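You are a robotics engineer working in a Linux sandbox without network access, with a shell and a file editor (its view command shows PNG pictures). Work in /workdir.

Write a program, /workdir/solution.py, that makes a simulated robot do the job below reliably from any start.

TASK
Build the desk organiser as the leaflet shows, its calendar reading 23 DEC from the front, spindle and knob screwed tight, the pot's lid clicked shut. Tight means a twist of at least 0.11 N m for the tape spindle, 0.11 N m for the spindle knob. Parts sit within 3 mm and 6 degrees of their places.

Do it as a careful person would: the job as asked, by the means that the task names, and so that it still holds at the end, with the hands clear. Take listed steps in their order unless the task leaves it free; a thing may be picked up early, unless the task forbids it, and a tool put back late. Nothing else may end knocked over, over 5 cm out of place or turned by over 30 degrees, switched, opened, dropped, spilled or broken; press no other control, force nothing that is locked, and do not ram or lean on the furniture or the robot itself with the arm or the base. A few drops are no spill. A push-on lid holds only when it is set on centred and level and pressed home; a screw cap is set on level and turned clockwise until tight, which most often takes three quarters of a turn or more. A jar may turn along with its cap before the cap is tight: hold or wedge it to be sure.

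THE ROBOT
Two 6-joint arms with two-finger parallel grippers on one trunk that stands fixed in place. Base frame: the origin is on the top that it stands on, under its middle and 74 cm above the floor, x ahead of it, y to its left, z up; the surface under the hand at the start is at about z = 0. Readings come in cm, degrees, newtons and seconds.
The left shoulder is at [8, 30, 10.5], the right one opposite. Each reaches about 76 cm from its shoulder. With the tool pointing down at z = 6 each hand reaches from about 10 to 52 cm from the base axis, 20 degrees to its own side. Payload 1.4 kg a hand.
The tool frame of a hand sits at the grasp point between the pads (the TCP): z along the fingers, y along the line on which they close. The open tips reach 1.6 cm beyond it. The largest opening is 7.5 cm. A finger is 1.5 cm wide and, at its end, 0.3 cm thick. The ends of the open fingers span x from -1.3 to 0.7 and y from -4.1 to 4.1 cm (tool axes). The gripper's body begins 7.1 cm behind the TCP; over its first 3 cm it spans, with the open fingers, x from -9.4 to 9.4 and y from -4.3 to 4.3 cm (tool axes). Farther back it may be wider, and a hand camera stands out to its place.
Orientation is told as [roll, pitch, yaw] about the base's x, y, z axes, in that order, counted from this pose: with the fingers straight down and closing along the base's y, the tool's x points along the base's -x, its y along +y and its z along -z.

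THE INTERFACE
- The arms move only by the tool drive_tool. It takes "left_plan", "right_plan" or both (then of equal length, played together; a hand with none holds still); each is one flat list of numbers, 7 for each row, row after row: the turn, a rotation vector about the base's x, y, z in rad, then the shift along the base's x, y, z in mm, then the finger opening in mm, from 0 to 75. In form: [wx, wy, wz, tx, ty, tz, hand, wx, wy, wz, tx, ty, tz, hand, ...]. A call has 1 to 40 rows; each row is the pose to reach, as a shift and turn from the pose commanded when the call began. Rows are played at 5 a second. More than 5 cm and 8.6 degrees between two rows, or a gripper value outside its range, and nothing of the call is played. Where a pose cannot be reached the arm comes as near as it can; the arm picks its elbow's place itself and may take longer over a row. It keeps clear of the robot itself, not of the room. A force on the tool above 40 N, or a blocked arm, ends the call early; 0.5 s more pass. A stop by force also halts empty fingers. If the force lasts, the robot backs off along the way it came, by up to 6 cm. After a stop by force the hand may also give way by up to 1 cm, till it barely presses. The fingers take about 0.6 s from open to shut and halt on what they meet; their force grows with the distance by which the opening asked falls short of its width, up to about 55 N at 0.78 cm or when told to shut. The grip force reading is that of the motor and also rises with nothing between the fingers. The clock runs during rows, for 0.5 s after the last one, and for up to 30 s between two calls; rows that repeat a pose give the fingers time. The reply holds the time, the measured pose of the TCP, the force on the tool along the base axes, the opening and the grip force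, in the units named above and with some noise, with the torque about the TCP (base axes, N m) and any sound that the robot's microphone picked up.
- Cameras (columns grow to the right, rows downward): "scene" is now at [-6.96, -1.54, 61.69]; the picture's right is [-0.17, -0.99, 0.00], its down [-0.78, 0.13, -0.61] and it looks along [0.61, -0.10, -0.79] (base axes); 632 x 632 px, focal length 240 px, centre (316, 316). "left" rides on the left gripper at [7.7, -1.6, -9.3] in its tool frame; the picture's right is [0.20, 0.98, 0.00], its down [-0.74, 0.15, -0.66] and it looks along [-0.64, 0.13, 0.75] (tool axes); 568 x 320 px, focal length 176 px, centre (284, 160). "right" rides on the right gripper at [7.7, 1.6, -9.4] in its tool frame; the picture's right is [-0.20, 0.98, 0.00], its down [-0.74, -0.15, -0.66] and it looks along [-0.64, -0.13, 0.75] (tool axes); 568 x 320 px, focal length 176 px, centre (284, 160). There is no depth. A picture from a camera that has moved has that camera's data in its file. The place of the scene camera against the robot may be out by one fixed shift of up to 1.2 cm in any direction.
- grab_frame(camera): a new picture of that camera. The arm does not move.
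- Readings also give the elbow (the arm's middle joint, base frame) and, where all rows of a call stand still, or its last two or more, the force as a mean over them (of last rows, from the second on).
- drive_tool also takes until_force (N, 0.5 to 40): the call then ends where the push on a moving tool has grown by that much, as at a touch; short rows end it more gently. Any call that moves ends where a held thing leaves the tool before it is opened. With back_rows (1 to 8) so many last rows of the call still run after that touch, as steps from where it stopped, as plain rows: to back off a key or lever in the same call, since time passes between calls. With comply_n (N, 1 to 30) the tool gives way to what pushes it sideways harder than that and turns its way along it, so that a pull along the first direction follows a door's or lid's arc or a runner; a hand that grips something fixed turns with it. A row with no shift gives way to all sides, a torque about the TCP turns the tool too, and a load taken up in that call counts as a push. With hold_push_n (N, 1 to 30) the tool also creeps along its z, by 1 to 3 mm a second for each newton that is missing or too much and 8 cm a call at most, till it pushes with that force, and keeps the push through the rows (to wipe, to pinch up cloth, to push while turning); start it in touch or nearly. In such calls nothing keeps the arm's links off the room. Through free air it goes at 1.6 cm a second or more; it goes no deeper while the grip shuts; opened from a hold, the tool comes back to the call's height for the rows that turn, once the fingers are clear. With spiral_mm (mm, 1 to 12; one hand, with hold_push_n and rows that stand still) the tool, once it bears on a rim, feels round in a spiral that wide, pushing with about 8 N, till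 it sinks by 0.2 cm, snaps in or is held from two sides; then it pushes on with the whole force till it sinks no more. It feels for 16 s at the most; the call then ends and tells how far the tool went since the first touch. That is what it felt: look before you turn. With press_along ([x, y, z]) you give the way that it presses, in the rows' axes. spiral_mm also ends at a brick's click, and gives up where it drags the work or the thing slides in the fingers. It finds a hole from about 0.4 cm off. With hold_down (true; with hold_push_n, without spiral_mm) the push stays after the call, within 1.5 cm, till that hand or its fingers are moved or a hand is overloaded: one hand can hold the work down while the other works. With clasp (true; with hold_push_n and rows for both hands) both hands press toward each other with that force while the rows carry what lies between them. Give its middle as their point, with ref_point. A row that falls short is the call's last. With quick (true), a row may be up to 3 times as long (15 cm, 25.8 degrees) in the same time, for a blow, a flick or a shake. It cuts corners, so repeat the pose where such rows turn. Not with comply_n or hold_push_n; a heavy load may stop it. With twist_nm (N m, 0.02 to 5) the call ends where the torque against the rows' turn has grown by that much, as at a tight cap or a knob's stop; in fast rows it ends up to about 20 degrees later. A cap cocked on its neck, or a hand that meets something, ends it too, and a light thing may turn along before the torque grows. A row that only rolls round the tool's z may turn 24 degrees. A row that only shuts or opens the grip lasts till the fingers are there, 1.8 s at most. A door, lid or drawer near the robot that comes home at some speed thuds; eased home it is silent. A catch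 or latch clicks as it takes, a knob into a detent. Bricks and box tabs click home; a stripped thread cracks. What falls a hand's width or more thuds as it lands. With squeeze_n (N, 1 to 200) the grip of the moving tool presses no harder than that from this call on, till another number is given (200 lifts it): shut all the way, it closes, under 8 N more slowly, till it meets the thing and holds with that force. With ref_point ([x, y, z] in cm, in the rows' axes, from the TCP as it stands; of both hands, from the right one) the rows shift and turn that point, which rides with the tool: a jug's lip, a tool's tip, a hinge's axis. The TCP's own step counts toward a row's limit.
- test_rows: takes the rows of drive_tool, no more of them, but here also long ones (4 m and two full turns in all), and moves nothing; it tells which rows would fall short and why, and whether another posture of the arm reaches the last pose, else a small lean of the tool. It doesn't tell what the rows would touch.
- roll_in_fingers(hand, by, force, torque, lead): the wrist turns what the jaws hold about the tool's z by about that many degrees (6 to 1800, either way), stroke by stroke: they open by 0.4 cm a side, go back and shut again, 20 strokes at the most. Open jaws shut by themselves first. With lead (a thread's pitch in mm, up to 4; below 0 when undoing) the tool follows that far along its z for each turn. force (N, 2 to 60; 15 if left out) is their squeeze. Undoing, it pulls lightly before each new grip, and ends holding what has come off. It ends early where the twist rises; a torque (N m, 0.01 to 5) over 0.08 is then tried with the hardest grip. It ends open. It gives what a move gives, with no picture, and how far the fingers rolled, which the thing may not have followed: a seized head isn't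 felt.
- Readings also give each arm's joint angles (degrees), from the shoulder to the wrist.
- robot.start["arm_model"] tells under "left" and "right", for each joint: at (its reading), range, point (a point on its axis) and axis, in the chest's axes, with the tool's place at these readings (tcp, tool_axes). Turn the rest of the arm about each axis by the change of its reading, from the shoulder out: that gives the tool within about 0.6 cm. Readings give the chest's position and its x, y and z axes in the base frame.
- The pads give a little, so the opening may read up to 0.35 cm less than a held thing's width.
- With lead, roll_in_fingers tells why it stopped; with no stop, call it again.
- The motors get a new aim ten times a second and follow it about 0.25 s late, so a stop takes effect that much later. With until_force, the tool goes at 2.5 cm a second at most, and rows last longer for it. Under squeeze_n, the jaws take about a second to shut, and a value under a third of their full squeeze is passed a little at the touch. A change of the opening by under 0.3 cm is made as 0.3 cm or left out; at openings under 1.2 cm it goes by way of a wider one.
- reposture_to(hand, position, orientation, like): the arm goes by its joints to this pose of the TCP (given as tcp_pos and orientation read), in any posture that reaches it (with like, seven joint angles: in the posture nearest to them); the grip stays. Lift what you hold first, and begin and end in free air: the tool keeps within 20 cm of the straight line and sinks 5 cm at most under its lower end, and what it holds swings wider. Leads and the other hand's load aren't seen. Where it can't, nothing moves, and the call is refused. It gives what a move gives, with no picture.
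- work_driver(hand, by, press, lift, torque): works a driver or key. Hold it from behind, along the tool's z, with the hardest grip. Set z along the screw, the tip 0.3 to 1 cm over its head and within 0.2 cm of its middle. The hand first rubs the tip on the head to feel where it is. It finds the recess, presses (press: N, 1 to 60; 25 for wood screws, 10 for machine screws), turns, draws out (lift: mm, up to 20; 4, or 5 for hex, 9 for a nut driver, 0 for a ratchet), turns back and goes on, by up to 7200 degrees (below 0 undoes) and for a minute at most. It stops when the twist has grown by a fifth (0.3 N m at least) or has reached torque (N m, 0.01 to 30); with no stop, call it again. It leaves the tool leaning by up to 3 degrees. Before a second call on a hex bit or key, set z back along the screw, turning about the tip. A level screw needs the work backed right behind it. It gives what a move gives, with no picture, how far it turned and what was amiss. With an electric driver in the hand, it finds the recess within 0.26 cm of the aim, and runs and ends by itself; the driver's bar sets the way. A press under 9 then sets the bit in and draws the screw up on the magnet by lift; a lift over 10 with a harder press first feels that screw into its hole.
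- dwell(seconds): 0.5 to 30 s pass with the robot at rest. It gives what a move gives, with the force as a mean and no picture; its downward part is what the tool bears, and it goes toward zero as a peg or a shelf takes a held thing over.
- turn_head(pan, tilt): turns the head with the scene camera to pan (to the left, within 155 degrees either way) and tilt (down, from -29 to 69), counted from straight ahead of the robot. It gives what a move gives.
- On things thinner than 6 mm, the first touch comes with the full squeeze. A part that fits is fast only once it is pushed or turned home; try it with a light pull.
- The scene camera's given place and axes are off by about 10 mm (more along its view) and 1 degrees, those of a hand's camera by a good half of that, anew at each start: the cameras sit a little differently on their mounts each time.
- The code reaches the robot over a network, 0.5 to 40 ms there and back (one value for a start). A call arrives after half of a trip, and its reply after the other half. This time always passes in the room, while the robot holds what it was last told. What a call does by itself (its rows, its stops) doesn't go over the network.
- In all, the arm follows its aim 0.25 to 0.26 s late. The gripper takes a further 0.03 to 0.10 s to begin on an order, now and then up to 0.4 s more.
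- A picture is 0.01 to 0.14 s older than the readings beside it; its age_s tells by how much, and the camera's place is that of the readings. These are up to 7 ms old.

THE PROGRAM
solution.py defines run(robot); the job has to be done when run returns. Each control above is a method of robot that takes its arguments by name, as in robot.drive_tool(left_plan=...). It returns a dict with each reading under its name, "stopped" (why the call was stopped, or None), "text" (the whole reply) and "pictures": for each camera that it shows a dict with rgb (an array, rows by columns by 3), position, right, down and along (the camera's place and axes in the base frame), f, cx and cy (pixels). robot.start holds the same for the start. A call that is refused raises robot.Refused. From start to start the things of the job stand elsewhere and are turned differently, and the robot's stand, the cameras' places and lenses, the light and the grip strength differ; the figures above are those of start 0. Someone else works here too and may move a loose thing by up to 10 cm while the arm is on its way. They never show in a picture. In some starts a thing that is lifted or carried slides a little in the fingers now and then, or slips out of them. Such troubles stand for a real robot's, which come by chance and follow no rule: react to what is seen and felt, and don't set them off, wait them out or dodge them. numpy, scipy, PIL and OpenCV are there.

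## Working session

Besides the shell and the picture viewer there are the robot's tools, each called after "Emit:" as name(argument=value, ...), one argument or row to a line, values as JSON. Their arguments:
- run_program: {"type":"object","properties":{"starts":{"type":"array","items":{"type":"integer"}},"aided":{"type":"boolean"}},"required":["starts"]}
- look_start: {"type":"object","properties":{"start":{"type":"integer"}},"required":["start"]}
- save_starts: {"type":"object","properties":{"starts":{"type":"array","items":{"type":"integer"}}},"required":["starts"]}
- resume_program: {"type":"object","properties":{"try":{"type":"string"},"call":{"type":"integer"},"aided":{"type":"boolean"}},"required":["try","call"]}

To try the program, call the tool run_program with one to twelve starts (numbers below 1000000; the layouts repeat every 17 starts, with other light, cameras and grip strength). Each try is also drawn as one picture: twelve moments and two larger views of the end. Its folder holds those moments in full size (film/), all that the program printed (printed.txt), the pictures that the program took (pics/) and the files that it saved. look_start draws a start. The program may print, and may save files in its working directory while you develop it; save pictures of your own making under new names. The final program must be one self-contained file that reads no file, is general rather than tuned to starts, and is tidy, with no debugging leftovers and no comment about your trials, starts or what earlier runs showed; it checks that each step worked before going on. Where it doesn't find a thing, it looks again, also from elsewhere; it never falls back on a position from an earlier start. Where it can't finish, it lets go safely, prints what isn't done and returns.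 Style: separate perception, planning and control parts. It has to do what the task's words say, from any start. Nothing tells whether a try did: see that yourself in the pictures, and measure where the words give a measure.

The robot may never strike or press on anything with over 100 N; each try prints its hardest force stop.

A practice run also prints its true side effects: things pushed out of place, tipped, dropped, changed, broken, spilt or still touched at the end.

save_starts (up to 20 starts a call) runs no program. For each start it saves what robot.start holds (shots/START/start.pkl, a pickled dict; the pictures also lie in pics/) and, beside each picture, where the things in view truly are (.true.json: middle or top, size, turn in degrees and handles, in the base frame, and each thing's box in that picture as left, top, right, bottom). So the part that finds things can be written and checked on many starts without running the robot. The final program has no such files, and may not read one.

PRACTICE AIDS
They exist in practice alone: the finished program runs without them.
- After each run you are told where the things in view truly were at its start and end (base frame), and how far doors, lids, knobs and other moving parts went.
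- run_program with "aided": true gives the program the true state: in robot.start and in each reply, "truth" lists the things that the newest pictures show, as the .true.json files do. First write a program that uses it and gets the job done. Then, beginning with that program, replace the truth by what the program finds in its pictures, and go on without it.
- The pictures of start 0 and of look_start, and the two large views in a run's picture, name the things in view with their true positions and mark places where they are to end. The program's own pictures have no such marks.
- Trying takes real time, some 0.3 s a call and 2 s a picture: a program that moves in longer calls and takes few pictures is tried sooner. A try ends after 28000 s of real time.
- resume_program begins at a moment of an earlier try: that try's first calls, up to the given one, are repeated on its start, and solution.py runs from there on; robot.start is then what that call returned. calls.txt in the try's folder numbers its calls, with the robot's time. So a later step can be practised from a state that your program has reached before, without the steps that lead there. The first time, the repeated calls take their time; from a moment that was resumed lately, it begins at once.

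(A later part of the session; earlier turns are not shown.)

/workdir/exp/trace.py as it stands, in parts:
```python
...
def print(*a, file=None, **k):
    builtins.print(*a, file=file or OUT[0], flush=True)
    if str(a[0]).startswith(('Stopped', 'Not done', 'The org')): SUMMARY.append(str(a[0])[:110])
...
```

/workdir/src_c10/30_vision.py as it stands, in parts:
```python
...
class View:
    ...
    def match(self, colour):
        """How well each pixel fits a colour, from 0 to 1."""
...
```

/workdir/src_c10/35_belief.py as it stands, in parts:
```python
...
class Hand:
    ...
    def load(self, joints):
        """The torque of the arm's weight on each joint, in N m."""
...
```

View /workdir/v/a.png

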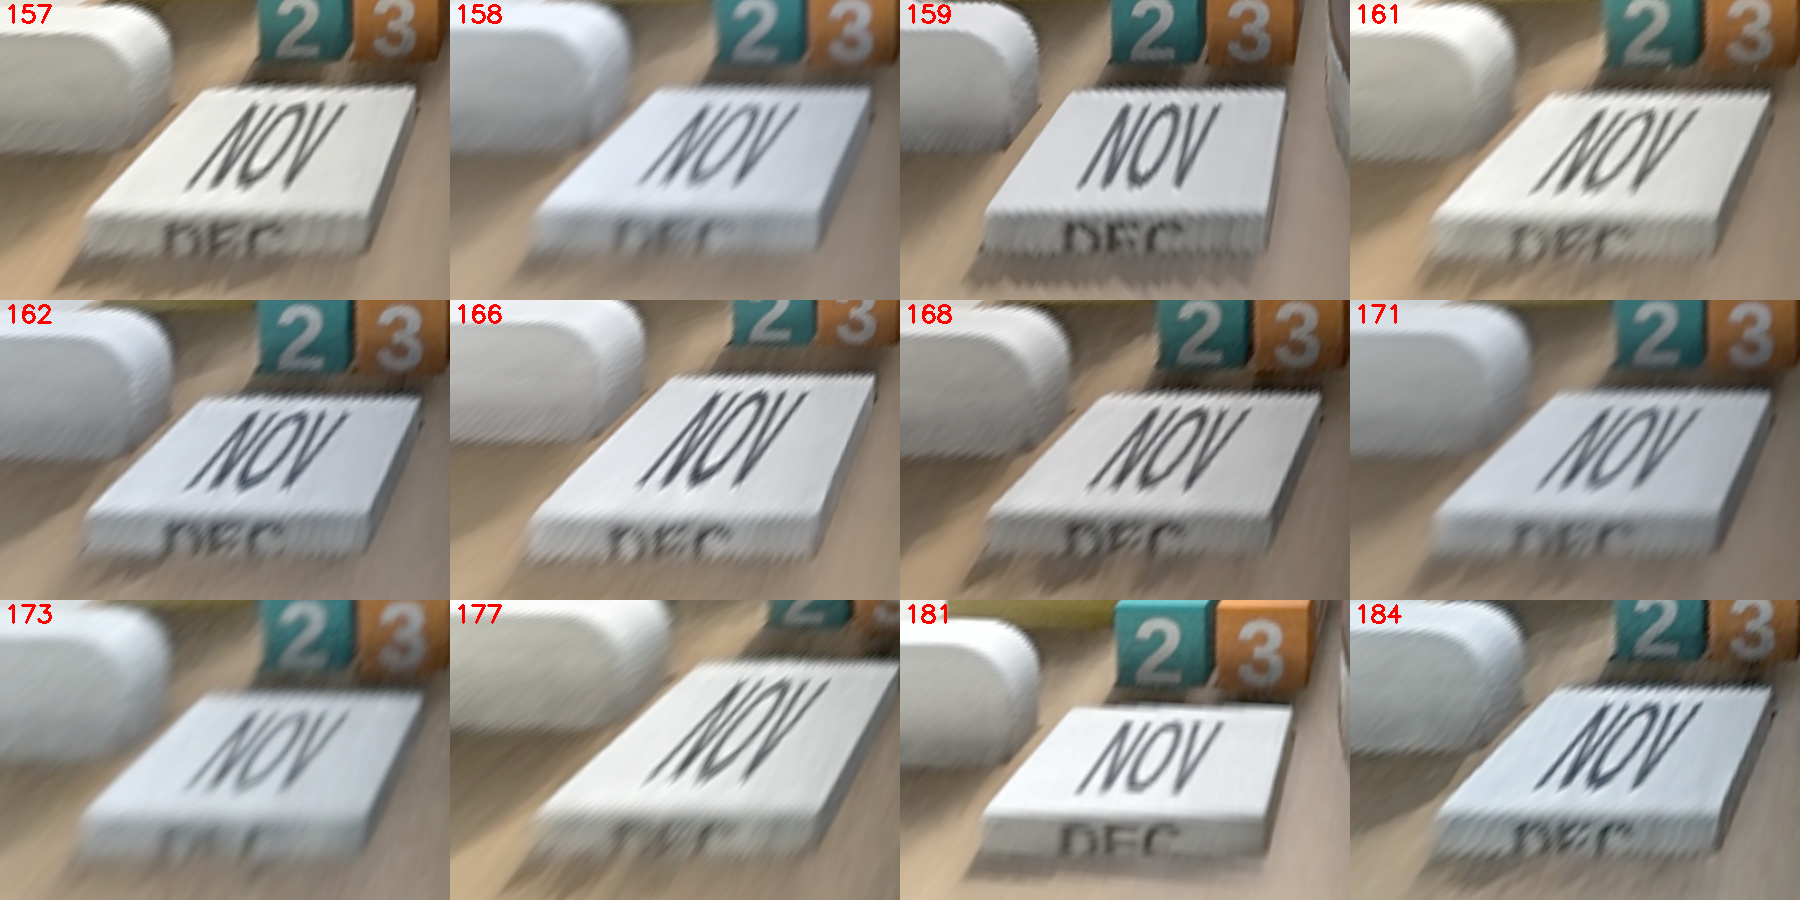

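```bash
cd /workdir; cat > dev/tight.py <<'E'
import glob,re,sys,pickle,numpy as np
for d in sorted(sum((glob.glob('/workdir/runs/%s*'%p) for p in sys.argv[1:]),[])):
    out=[];a=[]
    for l in open(d+'/log.txt'):
        m=re.match(r'  turned ([\d.]+) (\w+)',l)
        if m: a.append((float(m[1]),m[2]))
        if l.startswith('  screwed'): out.append('%.0f(%s)'%(sum(x for x,_ in a),','.join('%.0f'%x for x,f in a if f=='False'))); a=[]
    L=pickle.load(open(d+'/log.pkl','rb')); tw=[]
    for i,(n,kw,r,_) in enumerate(L):
        if kw.get('twist_nm') and r['stopped']: tw.append('%.2f/%.2f'%(r['right_torque'][2],L[i-1][2]['right_torque'][2]))
    print(d[14:],*out,tw,[ (i,r['heard']) for i,(n,kw,r,_) in enumerate(L) if r.get('heard')])
print([r['stopped'] for n,kw,r,_ in L if kw.get('twist_nm') and r['stopped']])
E
python3 dev/tight.py 032 | cut -c1-700
```

```text
032_start157 2164(157,4) 2162(128,2) ['-0.20/-0.01', '-0.10/-0.02', '-0.10/0.03', '-0.08/0.10'] [(434, 'snap')]
032_start158 2165(142,2) 2160(126,1) ['-0.06/-0.07', '-0.07/0.03', '-0.13/-0.03', '-0.03/-0.03'] [(411, 'snap')]
032_start159 2163(154,7) 2156(152,4) ['-0.22/0.03', '-0.03/-0.06', '-0.10/-0.04', '-0.03/0.01'] [(385, 'snap')]
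032_start161 2166(162,2) 2162(139,1) ['-0.10/0.04', '-0.13/0.00', '-0.11/0.13', '-0.07/0.01'] [(409, 'snap')]
032_start162 2171(154,3) 2162(145,5) ['-0.10/0.01', '-0.08/-0.03', '-0.19/0.00', '0.02/0.03'] [(370, 'snap')]
032_start166 2170(165,2) 2160(113,3) ['-0.08/0.00', '-0.12/-0.06', '-0.11/-0.09', '-0.07/0.04'] [(371, 'snap')]
032_start168 2165(150,7) 2164(138,8) ['-0.09/0.03', '-0.11/-0.06', '-0.15/-0.01', '-0.04/-0.04'] [(402, 'snap')]
032_start171 2167(160,1) 2157(148,3) ['-0.07/0.01', '-0.02/-0.04', '-0.14/0.01', '-0.11/0.00'] [(389, 'snap')]
032_start173 2163(155,6) 2162(149,9) ['-0.15/-0.03', '-0.07/-0.07', '-0.14/-0.02', '0.00/-0.02'] [(432, 'snap')]
032_start177 2183(30,13) 2168(86,4) ['-0.23/0.02', '-0.10/-0.02', '-0.08/0.06', '-0.12/-0.01'] [(502, 'snap')]
032_start181 2166(161,2) 2160(142,1) ['-0.14/0.07', '-0.05/-0.02', '-0.02/0.00', '0.00/-0.05'] [(399, 'snap')]
032_start184 2164(158,3) 2163(157,1) ['-0.13/-0.08', '-0.06/-0.03', '-0.12/0.05', '-0.09/0.04'] [(418, 'snap')]
['stopped in row 22 (right hand): the torque grew by the amount asked; the commanded pose is now the measured one', 'stopped in row 3 (right hand): the torque grew by the amount asked; the commanded pose is now the measured one', 'stopped in row 22 (right hand): the torque grew by the amount asked; the commanded pose is now the measured one', 'stopped in row 3 (right hand): the torque grew by the amount asked; the commanded pose is now the measured one']
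```

```bash
cd /workdir; ls exp; grep -l "twist_nm" runs/*/log.txt | head -20 | tr '\n' ' '
```

```text
common1.py
e1.py
e2.py
e3.py
e4.py
selfhook.py
trace.py
runs/011_start16/log.txt runs/011_start2/log.txt runs/011_start5/log.txt runs/011_start7/log.txt runs/014_start17/log.txt runs/014_start18/log.txt runs/014_start20/log.txt runs/014_start21/log.txt runs/014_start22/log.txt runs/014_start26/log.txt runs/016_start19/log.txt runs/016_start23/log.txt runs/016_start25/log.txt runs/016_start28/log.txt runs/016_start29/log.txt runs/016_start30/log.txt runs/016_start31/log.txt runs/016_start32/log.txt runs/016_start33/log.txt runs/016_start35/log.txt 
```

```bash
cd /workdir; ls runs | cut -c1-3 | uniq -c | tr '\n' ' '; for r in 012 013 015 017 018 019 020 021 022 024 025 026 027; do d=$(ls -d runs/${r}_* 2>/dev/null | head -1); [ -n "$d" ] && echo "$d: $(grep -c twist_nm $d/log.txt) $(head -c 150 $d/printed.txt | head -1)"; done; grep -il "undo\|break" runs/*/log.txt runs/*/printed.txt | head; ls -t dev | head -40 | tr '\n' ' '
```

```text
      1 002       2 003       1 004       8 005       1 006       1 007       1 008       1 009       4 010       4 011       6 012       6 013       6 014       1 015      12 016       1 017       1 019      12 020       1 022      12 023       1 024       1 025       4 026       2 027      12 028       3 029       3 030      12 031      12 032 runs/012_start0: 0 calls 70 t 146 rubs 3; e teal divider to its place; 70 there is no way to take the teal divider to its place; 70 there is no way to take the teal divi
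runs/013_start0: 0 calls 160 t 300 rubs 3; 70 orange divider has slid in fingers; 112 yellow divider has slid in fingers; The organiser is built.
runs/015_start20: 0 calls 14 t 32 rubs 0; 
runs/017_start24: 0 calls 8 t 19 rubs 0; 
runs/019_start41: 0 calls 87 t 206 rubs 0; DEVSTOP
runs/020_start34: 4 calls 465 t 1092 rubs 5; 109 something has moved; The organiser is built.
runs/022_start75: 0 calls 102 t 268 rubs 0; DEVSTOP
runs/024_start99:  0.3:-0.1:-0.01 0.7:-0.1:0.00 1.0:-0.4:-0.03 1.4:-0.7:-0.03 1.8:-1.1:-0.14 2.1:-1.2:-0.04 2.4:-1.4:-0.04 2.8:-1.6:-0.11 3.1:-1.7:-0.12 3.5:-1.8:-0.16 3
runs/025_start99:  4:-0.12 8:-0.20 12:-0.18 16:-0.24 20:-0.17 24:-0.13 28:-0.16 
runs/026_start102: 22 
numpy/_core/fromnumeric.py:3860: RuntimeWarning: Mean o
runs/027_start100: 0 calls 54 t 114 rubs 0; The organiser is built.
runs/026_start102/log.txt
runs/026_start103/log.txt
runs/026_start104/log.txt
runs/026_start106/log.txt
tight.py fronts.py ends.py v6.py e205.py segs.py e204.py v5.py v4.py v3.py seg.py fails.py e203.py v2.py e202.py e201.py e200.py v1.py p3.py e2.py g10.py slides.py d9.py undone.py g9.py lib.py g8.py g7.py g6.py g5.py g4.pkl g4.py g3.py g2.py g1.py bs2.py sp.py rl2.py rl.py d11.py grep: runs/024_start99/log.txt: No such file or directory
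grep: runs/025_start99/log.txt: No such file or directory
```

```bash
cd /workdir && ls && cat fin.py && cat mk.sh && wc -l src/* && cat src/00_head.py
```

```text
__pycache__
b.sh
dev
exp
fin.py
mk.sh
pics
runs
shots
solution.py
src
src_c10
src_c3
src_c4
src_c5
src_c6
src_c7
src_c8
src_c9
start0
v
"""Builds the final solution.py from src/ without the tracing, and lists names that are never used."""
import ast, glob, re, collections, sys
text = '\n\n'.join(open(f).read() for f in sorted(glob.glob('/workdir/src/*.py')))
lines = [l for l in text.split('\n') if not re.match(r'\s*trace(_\w+)?\(', l)]
text = '\n'.join(lines)
text = text.replace('''        view = self.world.see(camera, self.robot.grab_frame(camera=camera)["pictures"][camera], things)
        return view
''', '''        return self.world.see(camera, self.robot.grab_frame(camera=camera)["pictures"][camera], things)
''')
assert 'trace' not in text.replace('np.trace', '')
tree = ast.parse(text)
loads = collections.Counter(n.id for n in ast.walk(tree) if isinstance(n, ast.Name) and isinstance(n.ctx, ast.Load))
attrs = collections.Counter(n.attr for n in ast.walk(tree) if isinstance(n, ast.Attribute) and isinstance(n.ctx, ast.Load))
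for n in ast.walk(tree):
    if isinstance(n, (ast.FunctionDef, ast.ClassDef)) and not (loads[n.name] or attrs[n.name]) and not n.name.startswith('__') and n.name != 'run': print('unused def', n.name)
    if isinstance(n, ast.Attribute) and isinstance(n.ctx, ast.Store) and not attrs[n.attr]: print('unused attr', n.attr)
    if isinstance(n, ast.Name) and isinstance(n.ctx, ast.Store) and not (loads[n.id] or attrs[n.id]) and n.id != '_': print('unused name', n.id)
    if isinstance(n, ast.FunctionDef):
        inner = {m.id for m in ast.walk(n) if isinstance(m, ast.Name) and isinstance(m.ctx, ast.Load)}
        for m in ast.walk(n):
            if isinstance(m, ast.Name) and isinstance(m.ctx, ast.Store) and m.id not in inner and m.id != '_': print('unused local', n.name, m.id)
        for a in n.args.args:
            if a.arg not in inner and a.arg != 'self': print('unused arg', n.name, a.arg)
open(sys.argv[1] if len(sys.argv) > 1 else '/workdir/solution.py', 'w').write(text)
print(len(lines), 'lines; longer than 120:', sum(len(l) > 120 for l in lines), 'longest', max(map(len, lines)))
#!/bin/bash
# usage: mk.sh ['python lines appended']  -> development build of solution.py
cd /workdir; ./b.sh src/*.py exp/trace.py; printf '%s\n' "$1" >> solution.py; python3 -m py_compile solution.py
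    11 src/00_head.py
   151 src/10_geometry.py
   109 src/20_shapes.py
    45 src/24_gripper.py
   182 src/25_kit.py
   256 src/30_vision.py
   200 src/35_belief.py
   490 src/40_world.py
   182 src/50_routes.py
   203 src/55_moves.py
   154 src/60_arm.py
   444 src/70_job.py
  2427 total
import collections
import functools
import itertools
import math

import cv2
import numpy as np
from scipy import ndimage
from scipy.sparse.csgraph import dijkstra
from scipy.spatial import ConvexHull
from scipy.spatial.transform import Rotation
```

```bash
cd /workdir && cat src/10_geometry.py src/20_shapes.py src/24_gripper.py src/25_kit.py
```

```text
# ---------------------------------------------------------------------------
# Geometry (cm and radians; poses are 4 x 4 matrices)
# ---------------------------------------------------------------------------

DEG = math.pi / 180
X, Y, Z = np.eye(3)
TOOL_DOWN = np.diag([-1.0, 1.0, -1.0])


def unit(v):
    v = np.asarray(v, float)
    return v / np.maximum(np.linalg.norm(v, axis=-1, keepdims=True), 1e-12)


def norm(v):
    return float(np.linalg.norm(v))


def rot(vector):
    return cv2.Rodrigues(np.asarray(vector, float))[0]


def rotvec(matrix):
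    return Rotation.from_matrix(matrix[:3, :3]).as_rotvec()


def rot_about(axis, angle):
    i, j = (axis + 1) % 3, (axis + 2) % 3
    r = np.zeros(np.shape(angle) + (3, 3))
    r[..., axis, axis] = 1
    r[..., i, i] = r[..., j, j] = np.cos(angle)
    r[..., j, i] = np.sin(angle)
    r[..., i, j] = -r[..., j, i]
    return r


rot_x, rot_y, rot_z = (functools.partial(rot_about, axis) for axis in range(3))


def rot_between(a, b):
    """The shortest turn that takes direction a to direction b."""
    axis = np.cross(unit(a), unit(b))
    return rot(unit(axis) * math.atan2(norm(axis), unit(a) @ unit(b)))


def pose(position=(0, 0, 0), rotation=np.eye(3)):
    t = np.zeros(np.broadcast_shapes(np.shape(position)[:-1], rotation.shape[:-2]) + (4, 4))
    t[..., :3, :3], t[..., :3, 3], t[..., 3, 3] = rotation, position, 1
    return t


def inverse(t):
    return pose(-t[:3, :3].T @ t[:3, 3], t[:3, :3].T)


def apply(t, points):
    return np.asarray(points, float) @ t[:3, :3].T + t[:3, 3]


def apply_each(poses, points):
    return points @ poses[:, :3, :3].swapaxes(1, 2) + poses[:, None, :3, 3]


def shifted(t, shift):
    return pose(t[..., :3, 3] + shift, t[..., :3, :3])


def turned(t, rotation, about):
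    """Pose t turned about a point."""
    return pose(about + rotation @ (t[:3, 3] - about), rotation @ t[:3, :3])


def nudged(t, step):
    """Pose t moved by a shift and a turn, both in its own axes."""
    return t @ pose(step[:3], rot(step[3:]))


def difference(a, b):
    """The step that nudges pose a into pose b."""
    d = inverse(a) @ b
    return np.r_[d[:3, 3], rotvec(d)]


def adjoint(t):
    """Carries a nudge of pose t over to the axes that t is given in."""
    r = t[:3, :3]
    return np.block([[r, np.cross(np.eye(3), t[:3, 3]) @ r], [0 * r, r]])


def yaw_of(t):
    return math.atan2(t[1, 0], t[0, 0])


def wrap(angle, period=2 * math.pi):
    return (angle + period / 2) % period - period / 2


def angle_between(a, b):
    return math.acos(float(np.clip(unit(a) @ unit(b), -1, 1)))


def hand_pose(position, yaw=0.0, lean=0.0):
    """A tool pose; lean swings the fingers from straight down toward the heading."""
    return pose(position, rot_z(yaw) @ rot_y(-lean) @ TOOL_DOWN)


class Chain:
    """Kinematics of one arm: turret, shoulder, elbow, wrist pitch, wrist yaw and roll."""

    SHOULDER = np.array([2.0, 0.0, 10.49])
    UPPER, FORE, WRIST = 26.4, 25.22, 7.4
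    TOOL = np.array([4.4, 0.0, 16.634])
    BEND = 13.77 * DEG
    LOW = np.array([-120, -60, 32, -87, -70, -117]) * DEG
    HIGH = np.array([120, 100, 160, 87.5, 70, 117]) * DEG

    def __init__(self, foot):
        self.foot = np.array([foot[0], foot[1], 0.0])

    def frames(self, joints):
        """Points on the six joint axes, the axes, and the tool pose."""
        q = np.moveaxis(joints, -1, 0)
        turret = rot_z(q[0])
        shoulder = self.foot + turret @ self.SHOULDER
        elbow = shoulder + turret @ rot_y(q[1]) @ Z * self.UPPER
        wrist = elbow + turret @ rot_y(q[1] + q[2] - self.BEND) @ Z * self.FORE
        pitched = turret @ rot_y(q[1] + q[2] + q[3])
        centre = wrist + pitched @ Z * self.WRIST
        rotation = pitched @ rot_x(q[4]) @ rot_z(q[5])
        side = turret @ Y
        points = np.stack([self.foot + 0 * side, shoulder, elbow, wrist, centre, centre], -2)
        axes = np.stack([turret @ Z, side, side, side, pitched @ X, rotation @ Z], -2)
        return points, axes, pose(centre + rotation @ self.TOOL, rotation)

    def forward(self, joints):
        return self.frames(joints)[2]

    def solve(self, tool):
        """Joint angles for a tool pose; beyond its length the arm is stretched."""
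        x, y, z = np.moveaxis(tool[..., :3, 3] - tool[..., :3, :3] @ self.TOOL - self.foot, -1, 0)
        turret = np.arctan2(y, x)
        r = rot_z(-turret) @ tool[..., :3, :3]
        pitch = np.arctan2(r[..., 0, 2], r[..., 2, 2]) % (2 * math.pi)
        out = np.hypot(x, y) - self.SHOULDER[0] - self.WRIST * np.sin(pitch)
        up = z - self.SHOULDER[2] - self.WRIST * np.cos(pitch)
        cosine = (out ** 2 + up ** 2 - self.UPPER ** 2 - self.FORE ** 2) / (2 * self.UPPER * self.FORE)
        bend = np.arccos(np.clip(cosine, -1, 1))
        shoulder = np.arctan2(out, up) - np.arctan2(self.FORE * np.sin(bend), self.UPPER + self.FORE * np.cos(bend))
        elbow = bend + self.BEND
        return np.stack([turret, shoulder, elbow, pitch - shoulder - elbow,
                         -np.arcsin(np.clip(r[..., 1, 2], -1, 1)), np.arctan2(r[..., 1, 0], r[..., 1, 1])], -1)
# ---------------------------------------------------------------------------
# Shapes: convex solids, and the edges by which a camera can locate them
# ---------------------------------------------------------------------------

UNSEEN, OUTLINE, SHADE = 0, 1, 2


def edge_rows(start, end, face_a, face_b, alone, both, step=0.25, trim=0.1):
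    """Samples along one edge: point, tangent, the normals of its two faces, and how
    it looks when one of the faces is in view (alone) or both are."""
    start, end = np.asarray(start, float), np.asarray(end, float)
    length = norm(end - start)
    trim = trim if length > 1 else 0
    count = max(1, round((length - 2 * trim) / step))
    along = trim + (length - 2 * trim) * (np.arange(count) + 0.5) / count
    tangent = (end - start) / length
    rest = np.r_[tangent, face_a, face_b, alone, both, (length - 2 * trim) / count]
    return np.c_[start + along[:, None] * tangent, np.tile(rest, (count, 1))]


def rim_edges(polygon, z, alone, both, up=1, step=0.25):
    """The rim of a hole in a level face; the polygon runs anticlockwise."""
    corners = np.c_[polygon, np.full(len(polygon), z)]
    return np.vstack([edge_rows(a, b, up * Z, unit(np.cross(Z, b - a)), alone, both, step)
                      for a, b in zip(corners, np.roll(corners, -1, axis=0))])


def circle(radius, centre=(0, 0), sides=32):
    angles = 2 * math.pi * np.arange(sides) / sides
    return np.c_[np.cos(angles), np.sin(angles)] * radius + centre


def rectangle(length, width, centre=(0, 0)):
    return np.array([[-1, -1], [1, -1], [1, 1], [-1, 1]]) * [length / 2, width / 2] + centre


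class Solid:
    """The convex hull of some corners."""

    def __init__(self, corners):
        self.hull = ConvexHull(np.asarray(corners, float))
        self.corners = self.hull.points[self.hull.vertices]
        _, first = np.unique(self.hull.equations.round(4) + 0.0, axis=0, return_index=True)
        self.planes = self.hull.equations[first]
        self.centre = (self.corners.min(0) + self.corners.max(0)) / 2
        self.radius = np.linalg.norm(self.corners - self.centre, axis=1).max()

    def edges(self, step=0.25):
        hull, rows = self.hull, []
        for face, neighbours in enumerate(hull.neighbors):
            for corner, other in enumerate(neighbours):
                a, b = hull.equations[face, :3], hull.equations[other, :3]
                if other > face and a @ b < 0.9999:
                    ends = hull.points[np.delete(hull.simplices[face], corner)]
                    rows.append(edge_rows(*ends, a, b, OUTLINE, SHADE if a @ b < 0.75 else UNSEEN, step))
        return np.vstack(rows)

    def surface(self, step):
        """Points spread over the faces."""
        rows = [self.corners]
        for plane in self.planes:
            face = self.corners[abs(self.corners @ plane[:3] + plane[3]) < 1e-3]
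            count = math.ceil(np.linalg.norm(face - face[0], axis=1).max() / step * 2)
            u, v = (np.array(np.triu_indices(count + 1)) / count)[..., None]
            points = np.vstack([face[0] + u * (a - face[0]) + (1 - v) * (b - face[0])
                                for a, b in itertools.combinations(face[1:], 2)])
            rows.append(points[np.unique((points / step).round(), axis=0, return_index=True)[1]])
        points = np.vstack(rows)
        return points[np.unique((points / min(step / 2.5, 0.25 + step / 8)).round(), axis=0, return_index=True)[1]]

    def distance(self, points):
        """Below zero inside; outside it is never more than the true distance."""
        return (points @ self.planes[:, :3].T + self.planes[:, 3]).max(-1)

    def hides(self, eye, points, margin):
        """Which sight lines from the eye to the points pass through the grown solid."""
        outside = self.planes[:, :3] @ eye + self.planes[:, 3] - margin
        rate = (points - eye) @ self.planes[:, :3].T
        crossing = -outside / np.where(abs(rate) < 1e-9, 1e-9, rate)
        enter = np.where(rate < 0, crossing, 0).max(1)
        return enter < np.where(rate >= 0, crossing, 1).min(1)


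def prism(polygon, low, high):
    return Solid([(x, y, z) for x, y in polygon for z in (low, high)])


def turned_solid(*profile):
    """A round solid from pairs of radius and height."""
    return Solid([(x, y, z) for radius, z in profile for x, y in circle(radius)])


def box(low, high):
    return Solid(list(itertools.product(*zip(low, high))))


class Shape:
    """A rigid thing of one colour: its solids and its edges."""

    def __init__(self, colour, solids, marks=(), plain=(), step=0.25, edges=None):
        self.colour = colour
        self.solids = list(solids) + list(plain)
        self.edges = np.vstack([s.edges(step) for s in solids] + list(marks)) if edges is None else edges
        self.corners = np.vstack([s.corners for s in self.solids] or [self.edges[:, :3]])
        self.size = np.ptp(self.corners, axis=0)
        self.radius = np.linalg.norm(self.corners, axis=1).max()

    def distance(self, points):
        return np.min([s.distance(points) for s in self.solids], axis=0)
# ---------------------------------------------------------------------------
# The gripper, in the tool's axes
# ---------------------------------------------------------------------------

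WIDEST = 7.5
# Sections of a finger: z, the x of its belly, and its thickness. Its back lies at x = 0.7.
FINGER = np.array([(1.6, -0.55, 0.28), (0.8, -1.24, 0.42), (-0.5, -2.22, 0.65), (-1.2, -2.7, 0.8),
                   (-2.0, -3.24, 1.13), (-3.4, -4.5, 1.71), (-4.3, -5.9, 2.1), (-4.9, -7.3, 2.33),
                   (-5.3, -9.3, 2.45), (-7.1, -9.3, 2.45)])


def finger_solid(first, last, side):
    return Solid([(x, side * y, z) for z, belly, thickness in FINGER[first:last + 1]
                  for x in (belly, 0.7) for y in (0, thickness)])


FINGER_SOLIDS = [(side, finger_solid(*span, side)) for side in (1, -1) for span in ((0, 3), (3, 7), (7, 9))]
RAIL = box((-9.4, -4.3, -9.3), (0.7, 4.3, -7.1))
CARRIAGE = box((-9.4, -4.3, -7.1), (0.7, 4.3, -6.2))
MOTOR = prism(circle(3.0, (-4.4, 0), 12), -19.0, -9.3)
CAMERA_ARM = Solid([(x, side * y, z) for side in (1, -1) for x, y, z in
                    ((0.7, 2.5, -9.3), (0.7, 2.5, -13.5), (7.0, 3.2, -8.6), (9.6, 3.2, -8.2), (10.2, 3.2, -12.5))])
# The corners of the gripper's side view: fingertip, heel and camera.
GRIPPER_PROFILE = np.array([(0.7, 0, 1.6), (-0.55, 0, 1.6), (-9.3, 0, -5.3), (9.9, 0, -7.9)])


def finger_shape(opening):
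    """The fingers' edges as the hand's own camera sees them."""
    rows = []
    for side in (1, -1):
        def at(x, y, z):
            return x, side * (y + opening / 2), z
        for a, b in ((at(0.7, 0.3, 1.45), at(0.7, 0.74, -1.0)), (at(0.7, 0.88, -1.4), at(0.7, 2.29, -4.8))):
            rows.append(edge_rows(a, b, X, side * Y, OUTLINE, UNSEEN, trim=0))
        belly = [at(-0.64, 0, 1.45), at(-1.24, 0, 0.8), at(-2.22, 0, -0.5), at(-3.24, 0, -2.0)]
        for a, b in zip(belly, belly[1:]):
            rows.append(edge_rows(a, b, -side * Y, unit((-1, 0, 0.7)), OUTLINE, UNSEEN, trim=0))
        rows.append(edge_rows(at(0.7, 0, 1.6), at(0.7, 0.16, 1.6), X, Z, OUTLINE, UNSEEN))
    return Shape("black", [], edges=np.vstack(rows))


def gripper_solids(opening):
    """The gripper's solids, each with its pose in the tool's axes."""
    fingers = [(solid, pose(side * opening / 2 * Y)) for side, solid in FINGER_SOLIDS]
    return fingers + [(solid, np.eye(4)) for solid in (CARRIAGE, RAIL, MOTOR)]
# ---------------------------------------------------------------------------
# The kit. The base's x runs to the right and its y to the back; a part's origin is its middle.
# ---------------------------------------------------------------------------

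BASE_BOTTOM, SLOT_FLOOR, WELL_FLOOR, BASE_TOP = 0.2, 0.75, 1.35, 2.0
STUD, STUD_LENGTH, THREAD_LENGTH, PITCH, SPINDLE_LENGTH = (12.6, -3.6), 1.0, 0.6, 0.1, 5.0
SLOTS = [(-10.5, y) for y in (4.8, 1.6, -1.6, -4.8)]
CUP_WELLS = [(x, 3.8) for x in (-1.5, 4.7, 10.9)]
CUBE_WELLS = [(-2.8, -1.8), (1.2, -1.8)]
BAR_WELL, POT_WELL, POT_HEIGHT = (-0.8, -5.4), (6.6, -3.6), 3.2
RACK_SLOTS = [(x, 6.5) for x in (-8.4, -2.8, 2.8, 8.4)]
RACK_SLOT_FLOOR = 0.4

UPRIGHT, FLAT, LYING, OVERTURNED = np.eye(3), rot_x(90 * DEG), rot_y(90 * DEG), rot_x(180 * DEG)
QUARTER_TURNS = sorted(Rotation.create_group("O").as_matrix().round(), key=lambda turn: -np.trace(turn))
# The outward, rightward and upward directions of a block's faces.
FACES = {"front": (-Y, X, Z), "right": (X, Y, Z), "back": (Y, -X, Z), "left": (-X, -Y, Z),
         "top": (Z, X, Y), "bottom": (-Z, X, -Y)}
PRINT_GRAIN = 0.1
ROUND = 36


def lettering(text, width, height, ink=1):
    """A print, as brightness over a square of 8 cm."""
    sheet = np.zeros((200, 500), np.uint8)
    cv2.putText(sheet, text, (30, 150), cv2.FONT_HERSHEY_SIMPLEX, 5, 255, 22)
    x, y, columns, rows = cv2.boundingRect(sheet)
    if text == "1":
        columns = 2 * columns - 20
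        sheet[y + rows - 18:y + rows, x:x + columns] = 255
    half = round(width / PRINT_GRAIN / 2), round(height / PRINT_GRAIN / 2)
    letters = cv2.resize(sheet[y:y + rows, x:x + columns], (2 * half[0], 2 * half[1]), interpolation=cv2.INTER_AREA)
    return ink * ndimage.gaussian_filter(np.pad(letters / 255, [(40 - half[1],), (40 - half[0],)]), 1.0)


# The pads close along an axis, round one of some points, which lies one of some depths beyond the TCP.
# lean limits the angle between the fingers and the part's own downward direction.
Grip = collections.namedtuple("Grip", "closing width points depths lean")
GENTLE, FIRM = 25, 45
# A part enters its well by one corner: it leans toward one of some directions (the best first) and stops
# short of the wall there, by so many degrees and cm along x and y. The corner can then sink by the depth bite.
Tipping = collections.namedtuple("Tipping", "directions lean inset bite")
LEVEL = Tipping([(0, 0)], (0, 0), (0, 0), 0.65)


class Kind:
    """One piece of the kit: its shape, how it can lie and be held, and where it belongs on the base.

    rests are the attitudes in which it is put down, falls those in which it may also end up, turns
    those that leave its outline as it is, and prints what tells the turns apart. spins is the
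    number of equal ways round its own z. It goes into its seat on the carrier by the length entry,
    and is fastened by "screw", by "click" or not at all; until then it stands higher by the length
    proud. key is the solid and colour to seek, period the turn after which it looks the same, and
    squeeze the force with which it is held. slots are its possible poses in the rack."""

    def __init__(self, name, shape, seat=None, grips=(), rests=(UPRIGHT,), falls=(), turns=(UPRIGHT,), prints=None,
                 spins=1, carrier="base", entry=None, fastening=None, key=None, period=180, squeeze=GENTLE, slots=(),
                 tipping=LEVEL):
        self.name, self.shape, self.grips, self.carrier, self.fastening = name, shape, grips, carrier, fastening
        self.rests, self.falls, self.turns, self.prints, self.period = rests, falls, turns, prints or {}, period
        self.round, self.squeeze, self.slots, self.tipping = spins == ROUND, squeeze, slots, tipping
        self.proud = THREAD_LENGTH if fastening == "screw" else 0.0
        self.board = "tray" if self.round else "rack"
        self.spins = pose(rotation=rot_z(np.arange(spins) * 2 * math.pi / spins))
        self.key_corners, self.key_colour = key or (shape.corners, shape.colour)
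        self.seat = None if seat is None else pose((*seat[0], seat[1] - shape.corners[:, 2].min()))
        self.entry = entry or (seat and BASE_TOP - seat[1])
        self.threaded = bool(seat) and seat[0] == STUD and not fastening


def base_kind():
    marks = [rim_edges(rectangle(9.12, 0.72, at), BASE_TOP, SHADE, SHADE) for at in SLOTS]
    wells = [circle(2.46, at, 48) for at in CUP_WELLS] + [rectangle(3.72, 3.72, at) for at in CUBE_WELLS]
    wells += [rectangle(7.72, 1.72, BAR_WELL), circle(2.26, POT_WELL, 48)]
    marks += [rim_edges(well, BASE_TOP, UNSEEN, SHADE) for well in wells]
    stud = prism(circle(0.3, STUD, 8), BASE_TOP, BASE_TOP + STUD_LENGTH)
    return Kind("base", Shape("wood", [prism(rectangle(32, 14), BASE_BOTTOM, BASE_TOP)], marks, [stud]), period=360)


def board_kind(name, height, slots=(), extras=()):
    marks = [rim_edges(rectangle(0.72, 9.12, at), height, SHADE, SHADE) for at in slots]
    return Kind(name, Shape("wood", [prism(rectangle(23, 25), 0, height)], marks, extras, step=0.4))


def leaflet_kind():
    def card(low, high, margin):
        return [(s * math.sin(30 * DEG) + back, side * (21 - margin), s * math.cos(30 * DEG))
                for s in (low, high) for side in (1, -1) for back in (0, 0.1)]
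    strut = Solid(card(0.2, 20, 1) + [(19, 20, 0), (19, -20, 0)])
    return Kind("leaflet", Shape("white", [Solid(card(0, 30, 0))], plain=[strut], step=0.5),
                key=(np.array(card(0.8, 29, 1.2)), "print"))


def vessel_kind(name, colour, radius, height, at):
    shape = Shape(colour, [prism(circle(radius), -height / 2, height / 2)],
                  [rim_edges(circle(radius - 0.25), height / 2, SHADE, SHADE)])
    heights = (height / 2 - 3.3, height / 2 - 2.2, height / 2 - 1.0, 1.5 - height / 2) if height > 4 else (0.2,)
    grip = Grip(Y, 2 * radius, [z * Z for z in heights], (0.6, 1.0), 180)
    return Kind(name, shape, (at, WELL_FLOOR), [grip], (UPRIGHT, LYING), turns=(UPRIGHT, OVERTURNED),
                spins=ROUND, tipping=Tipping(circle(1, sides=8), (8, 8), (0.3, 0.3), 0.33))


def roll_kind(colour, level):
    cores = [rim_edges(circle(1.5), up * 0.75, OUTLINE, OUTLINE, up) for up in (1, -1)]
    shape = Shape(colour, [prism(circle(2.3), -0.75, 0.75)], cores)
    grip = Grip(Y, 4.6, [0 * Z], (1.1, 1.35), 180)
    return Kind(f"{colour} roll", shape, (STUD, BASE_TOP + 1.5 * level), [grip], falls=(LYING,),
                spins=ROUND, entry=SPINDLE_LENGTH - 1.5 * level)


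def divider_kind(colour, height, at):
    arc = np.linspace(0, math.pi / 2, 7)
    half = [(4.5, -height / 2)] + [(2.5 + 2 * math.cos(a), height / 2 - 2 + 2 * math.sin(a)) for a in arc]
    shape = Shape(colour, [Solid([(side * x, y, z) for x, z in half for side in (1, -1) for y in (0.3, -0.3)])])
    grip = Grip(Y, 0.6, [(height / 2 - 1.9) * Z + x * X for x in (0, 2.3, -2.3)], (0.2, 0.8, 1.4), 55)
    slots = [pose((*slot, RACK_SLOT_FLOOR + height / 2), rot_z(-90 * DEG)) for slot in RACK_SLOTS]
    return Kind(f"{colour} divider", shape, (at, SLOT_FLOOR), [grip], (), (FLAT,), spins=2, period=360,
                squeeze=FIRM, slots=slots, tipping=Tipping([(1, 0), (-1, 0)], (6, 0), (0.7, 0), 0.65))


def block_kind(name, colour, size, seat, prints, depths, period, tipping):
    half = np.array(size) / 2
    turns = [turn for turn in QUARTER_TURNS if np.allclose(abs(turn @ half), half)]
    grips = [Grip(side * axis, width, [0 * Z], depths, 180)
             for axis, width in zip((X, Y, Z), size) for side in (1, -1) if width < WIDEST - 1]
    return Kind(name, Shape(colour, [box(-half, half)]), seat, grips, turns=turns, prints=prints, period=period,
                squeeze=FIRM, tipping=tipping)


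def cube_kind(colour, digits, at):
    prints = {face: lettering(digit, 1.75, 2.55) for face, digit in zip(FACES, digits)}
    out = np.sign(at[0])
    tipping = Tipping([(out, 1), (out, -1), (-out, 1), (-out, -1), (out, 0), (0, 1), (0, -1)], (6.5, 6.5), (0.28, 0.28), 0.4)
    return block_kind(f"{colour} cube", colour, (3.6, 3.6, 3.6), (at, WELL_FLOOR + 0.1), prints, (0.8, 1.5, 2.0), 90, tipping)


def bar_kind():
    months = {"front": "DEC", "top": "NOV", "back": "OCT"}
    prints = {face: lettering(month, 3.3, 1.15, -1) for face, month in months.items()}
    tipping = Tipping([(1, -1), (-1, -1), (1, 0), (-1, 0)], (4, 9), (0.5, 0.2), 0.22)
    return block_kind("month bar", "white", (7.6, 1.6, 1.6), (BAR_WELL, WELL_FLOOR), prints, (1.2, 1.7), 180, tipping)


def spindle_kind():
    top = SPINDLE_LENGTH / 2
    stud = prism(circle(0.3, sides=8), top, top + STUD_LENGTH)
    shape = Shape("wood", [turned_solid((1.3, -top), (1.3, top - 0.2), (1.1, top))], plain=[stud])
    return Kind("spindle", shape, (STUD, BASE_TOP), [Grip(Y, 2.6, [1.0 * Z], (0.3, 1.0), 180)], falls=(LYING,),
                spins=ROUND, entry=STUD_LENGTH, fastening="screw", key=(stud.corners, "metal"), period=360)


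def knob_kind():
    shape = Shape("brown", [turned_solid((1.68, -0.75), (1.68, 0.55), (1.4, 0.75))])
    return Kind("knob", shape, (STUD, BASE_TOP + SPINDLE_LENGTH), [Grip(Y, 3.3, [0 * Z], (1.1, 1.35), 30)],
                spins=ROUND, entry=STUD_LENGTH, fastening="screw")


def lid_kind():
    disc = turned_solid((2.2, -0.75), (2.2, -0.47), (2.12, -0.33), (1.97, -0.25))
    handle = turned_solid((0.62, -0.25), (0.8, 1.05), (0.55, 1.25))
    shape = Shape("brown", [disc, handle], plain=[prism(circle(1.9, sides=16), -1.25, -0.75)])
    return Kind("lid", shape, (POT_WELL, WELL_FLOOR + POT_HEIGHT - 0.5), [Grip(Y, 1.6, [0.5 * Z], (1.1, 1.35), 30)],
                spins=ROUND, carrier="pot", entry=0.5, fastening="click")


FIXTURES = [base_kind(), board_kind("tray", 0.8),
            board_kind("rack", 1.6, RACK_SLOTS, [box((-9.8, -9.2, 1.6), (-6.2, -3.8, 2.3))]), leaflet_kind()]
# The parts, in the order of the leaflet's steps.
PARTS = [
    spindle_kind(),
    roll_kind("pink", 0), roll_kind("green", 1), roll_kind("blue", 2),
    knob_kind(),
    divider_kind("teal", 9.5, SLOTS[0]), divider_kind("orange", 8.0, SLOTS[1]),
    divider_kind("yellow", 6.5, SLOTS[2]), divider_kind("white", 5.0, SLOTS[3]),
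    cube_kind("teal", "286701", CUBE_WELLS[0]), cube_kind("orange", "352401", CUBE_WELLS[1]),
    bar_kind(),
    vessel_kind("pot", "white", 2.2, POT_HEIGHT, POT_WELL),
    lid_kind(),
    vessel_kind("teal cup", "teal", 2.4, 9.0, CUP_WELLS[0]),
    vessel_kind("orange cup", "orange", 2.4, 7.5, CUP_WELLS[1]),
    vessel_kind("yellow cup", "yellow", 2.4, 6.0, CUP_WELLS[2]),
]
```

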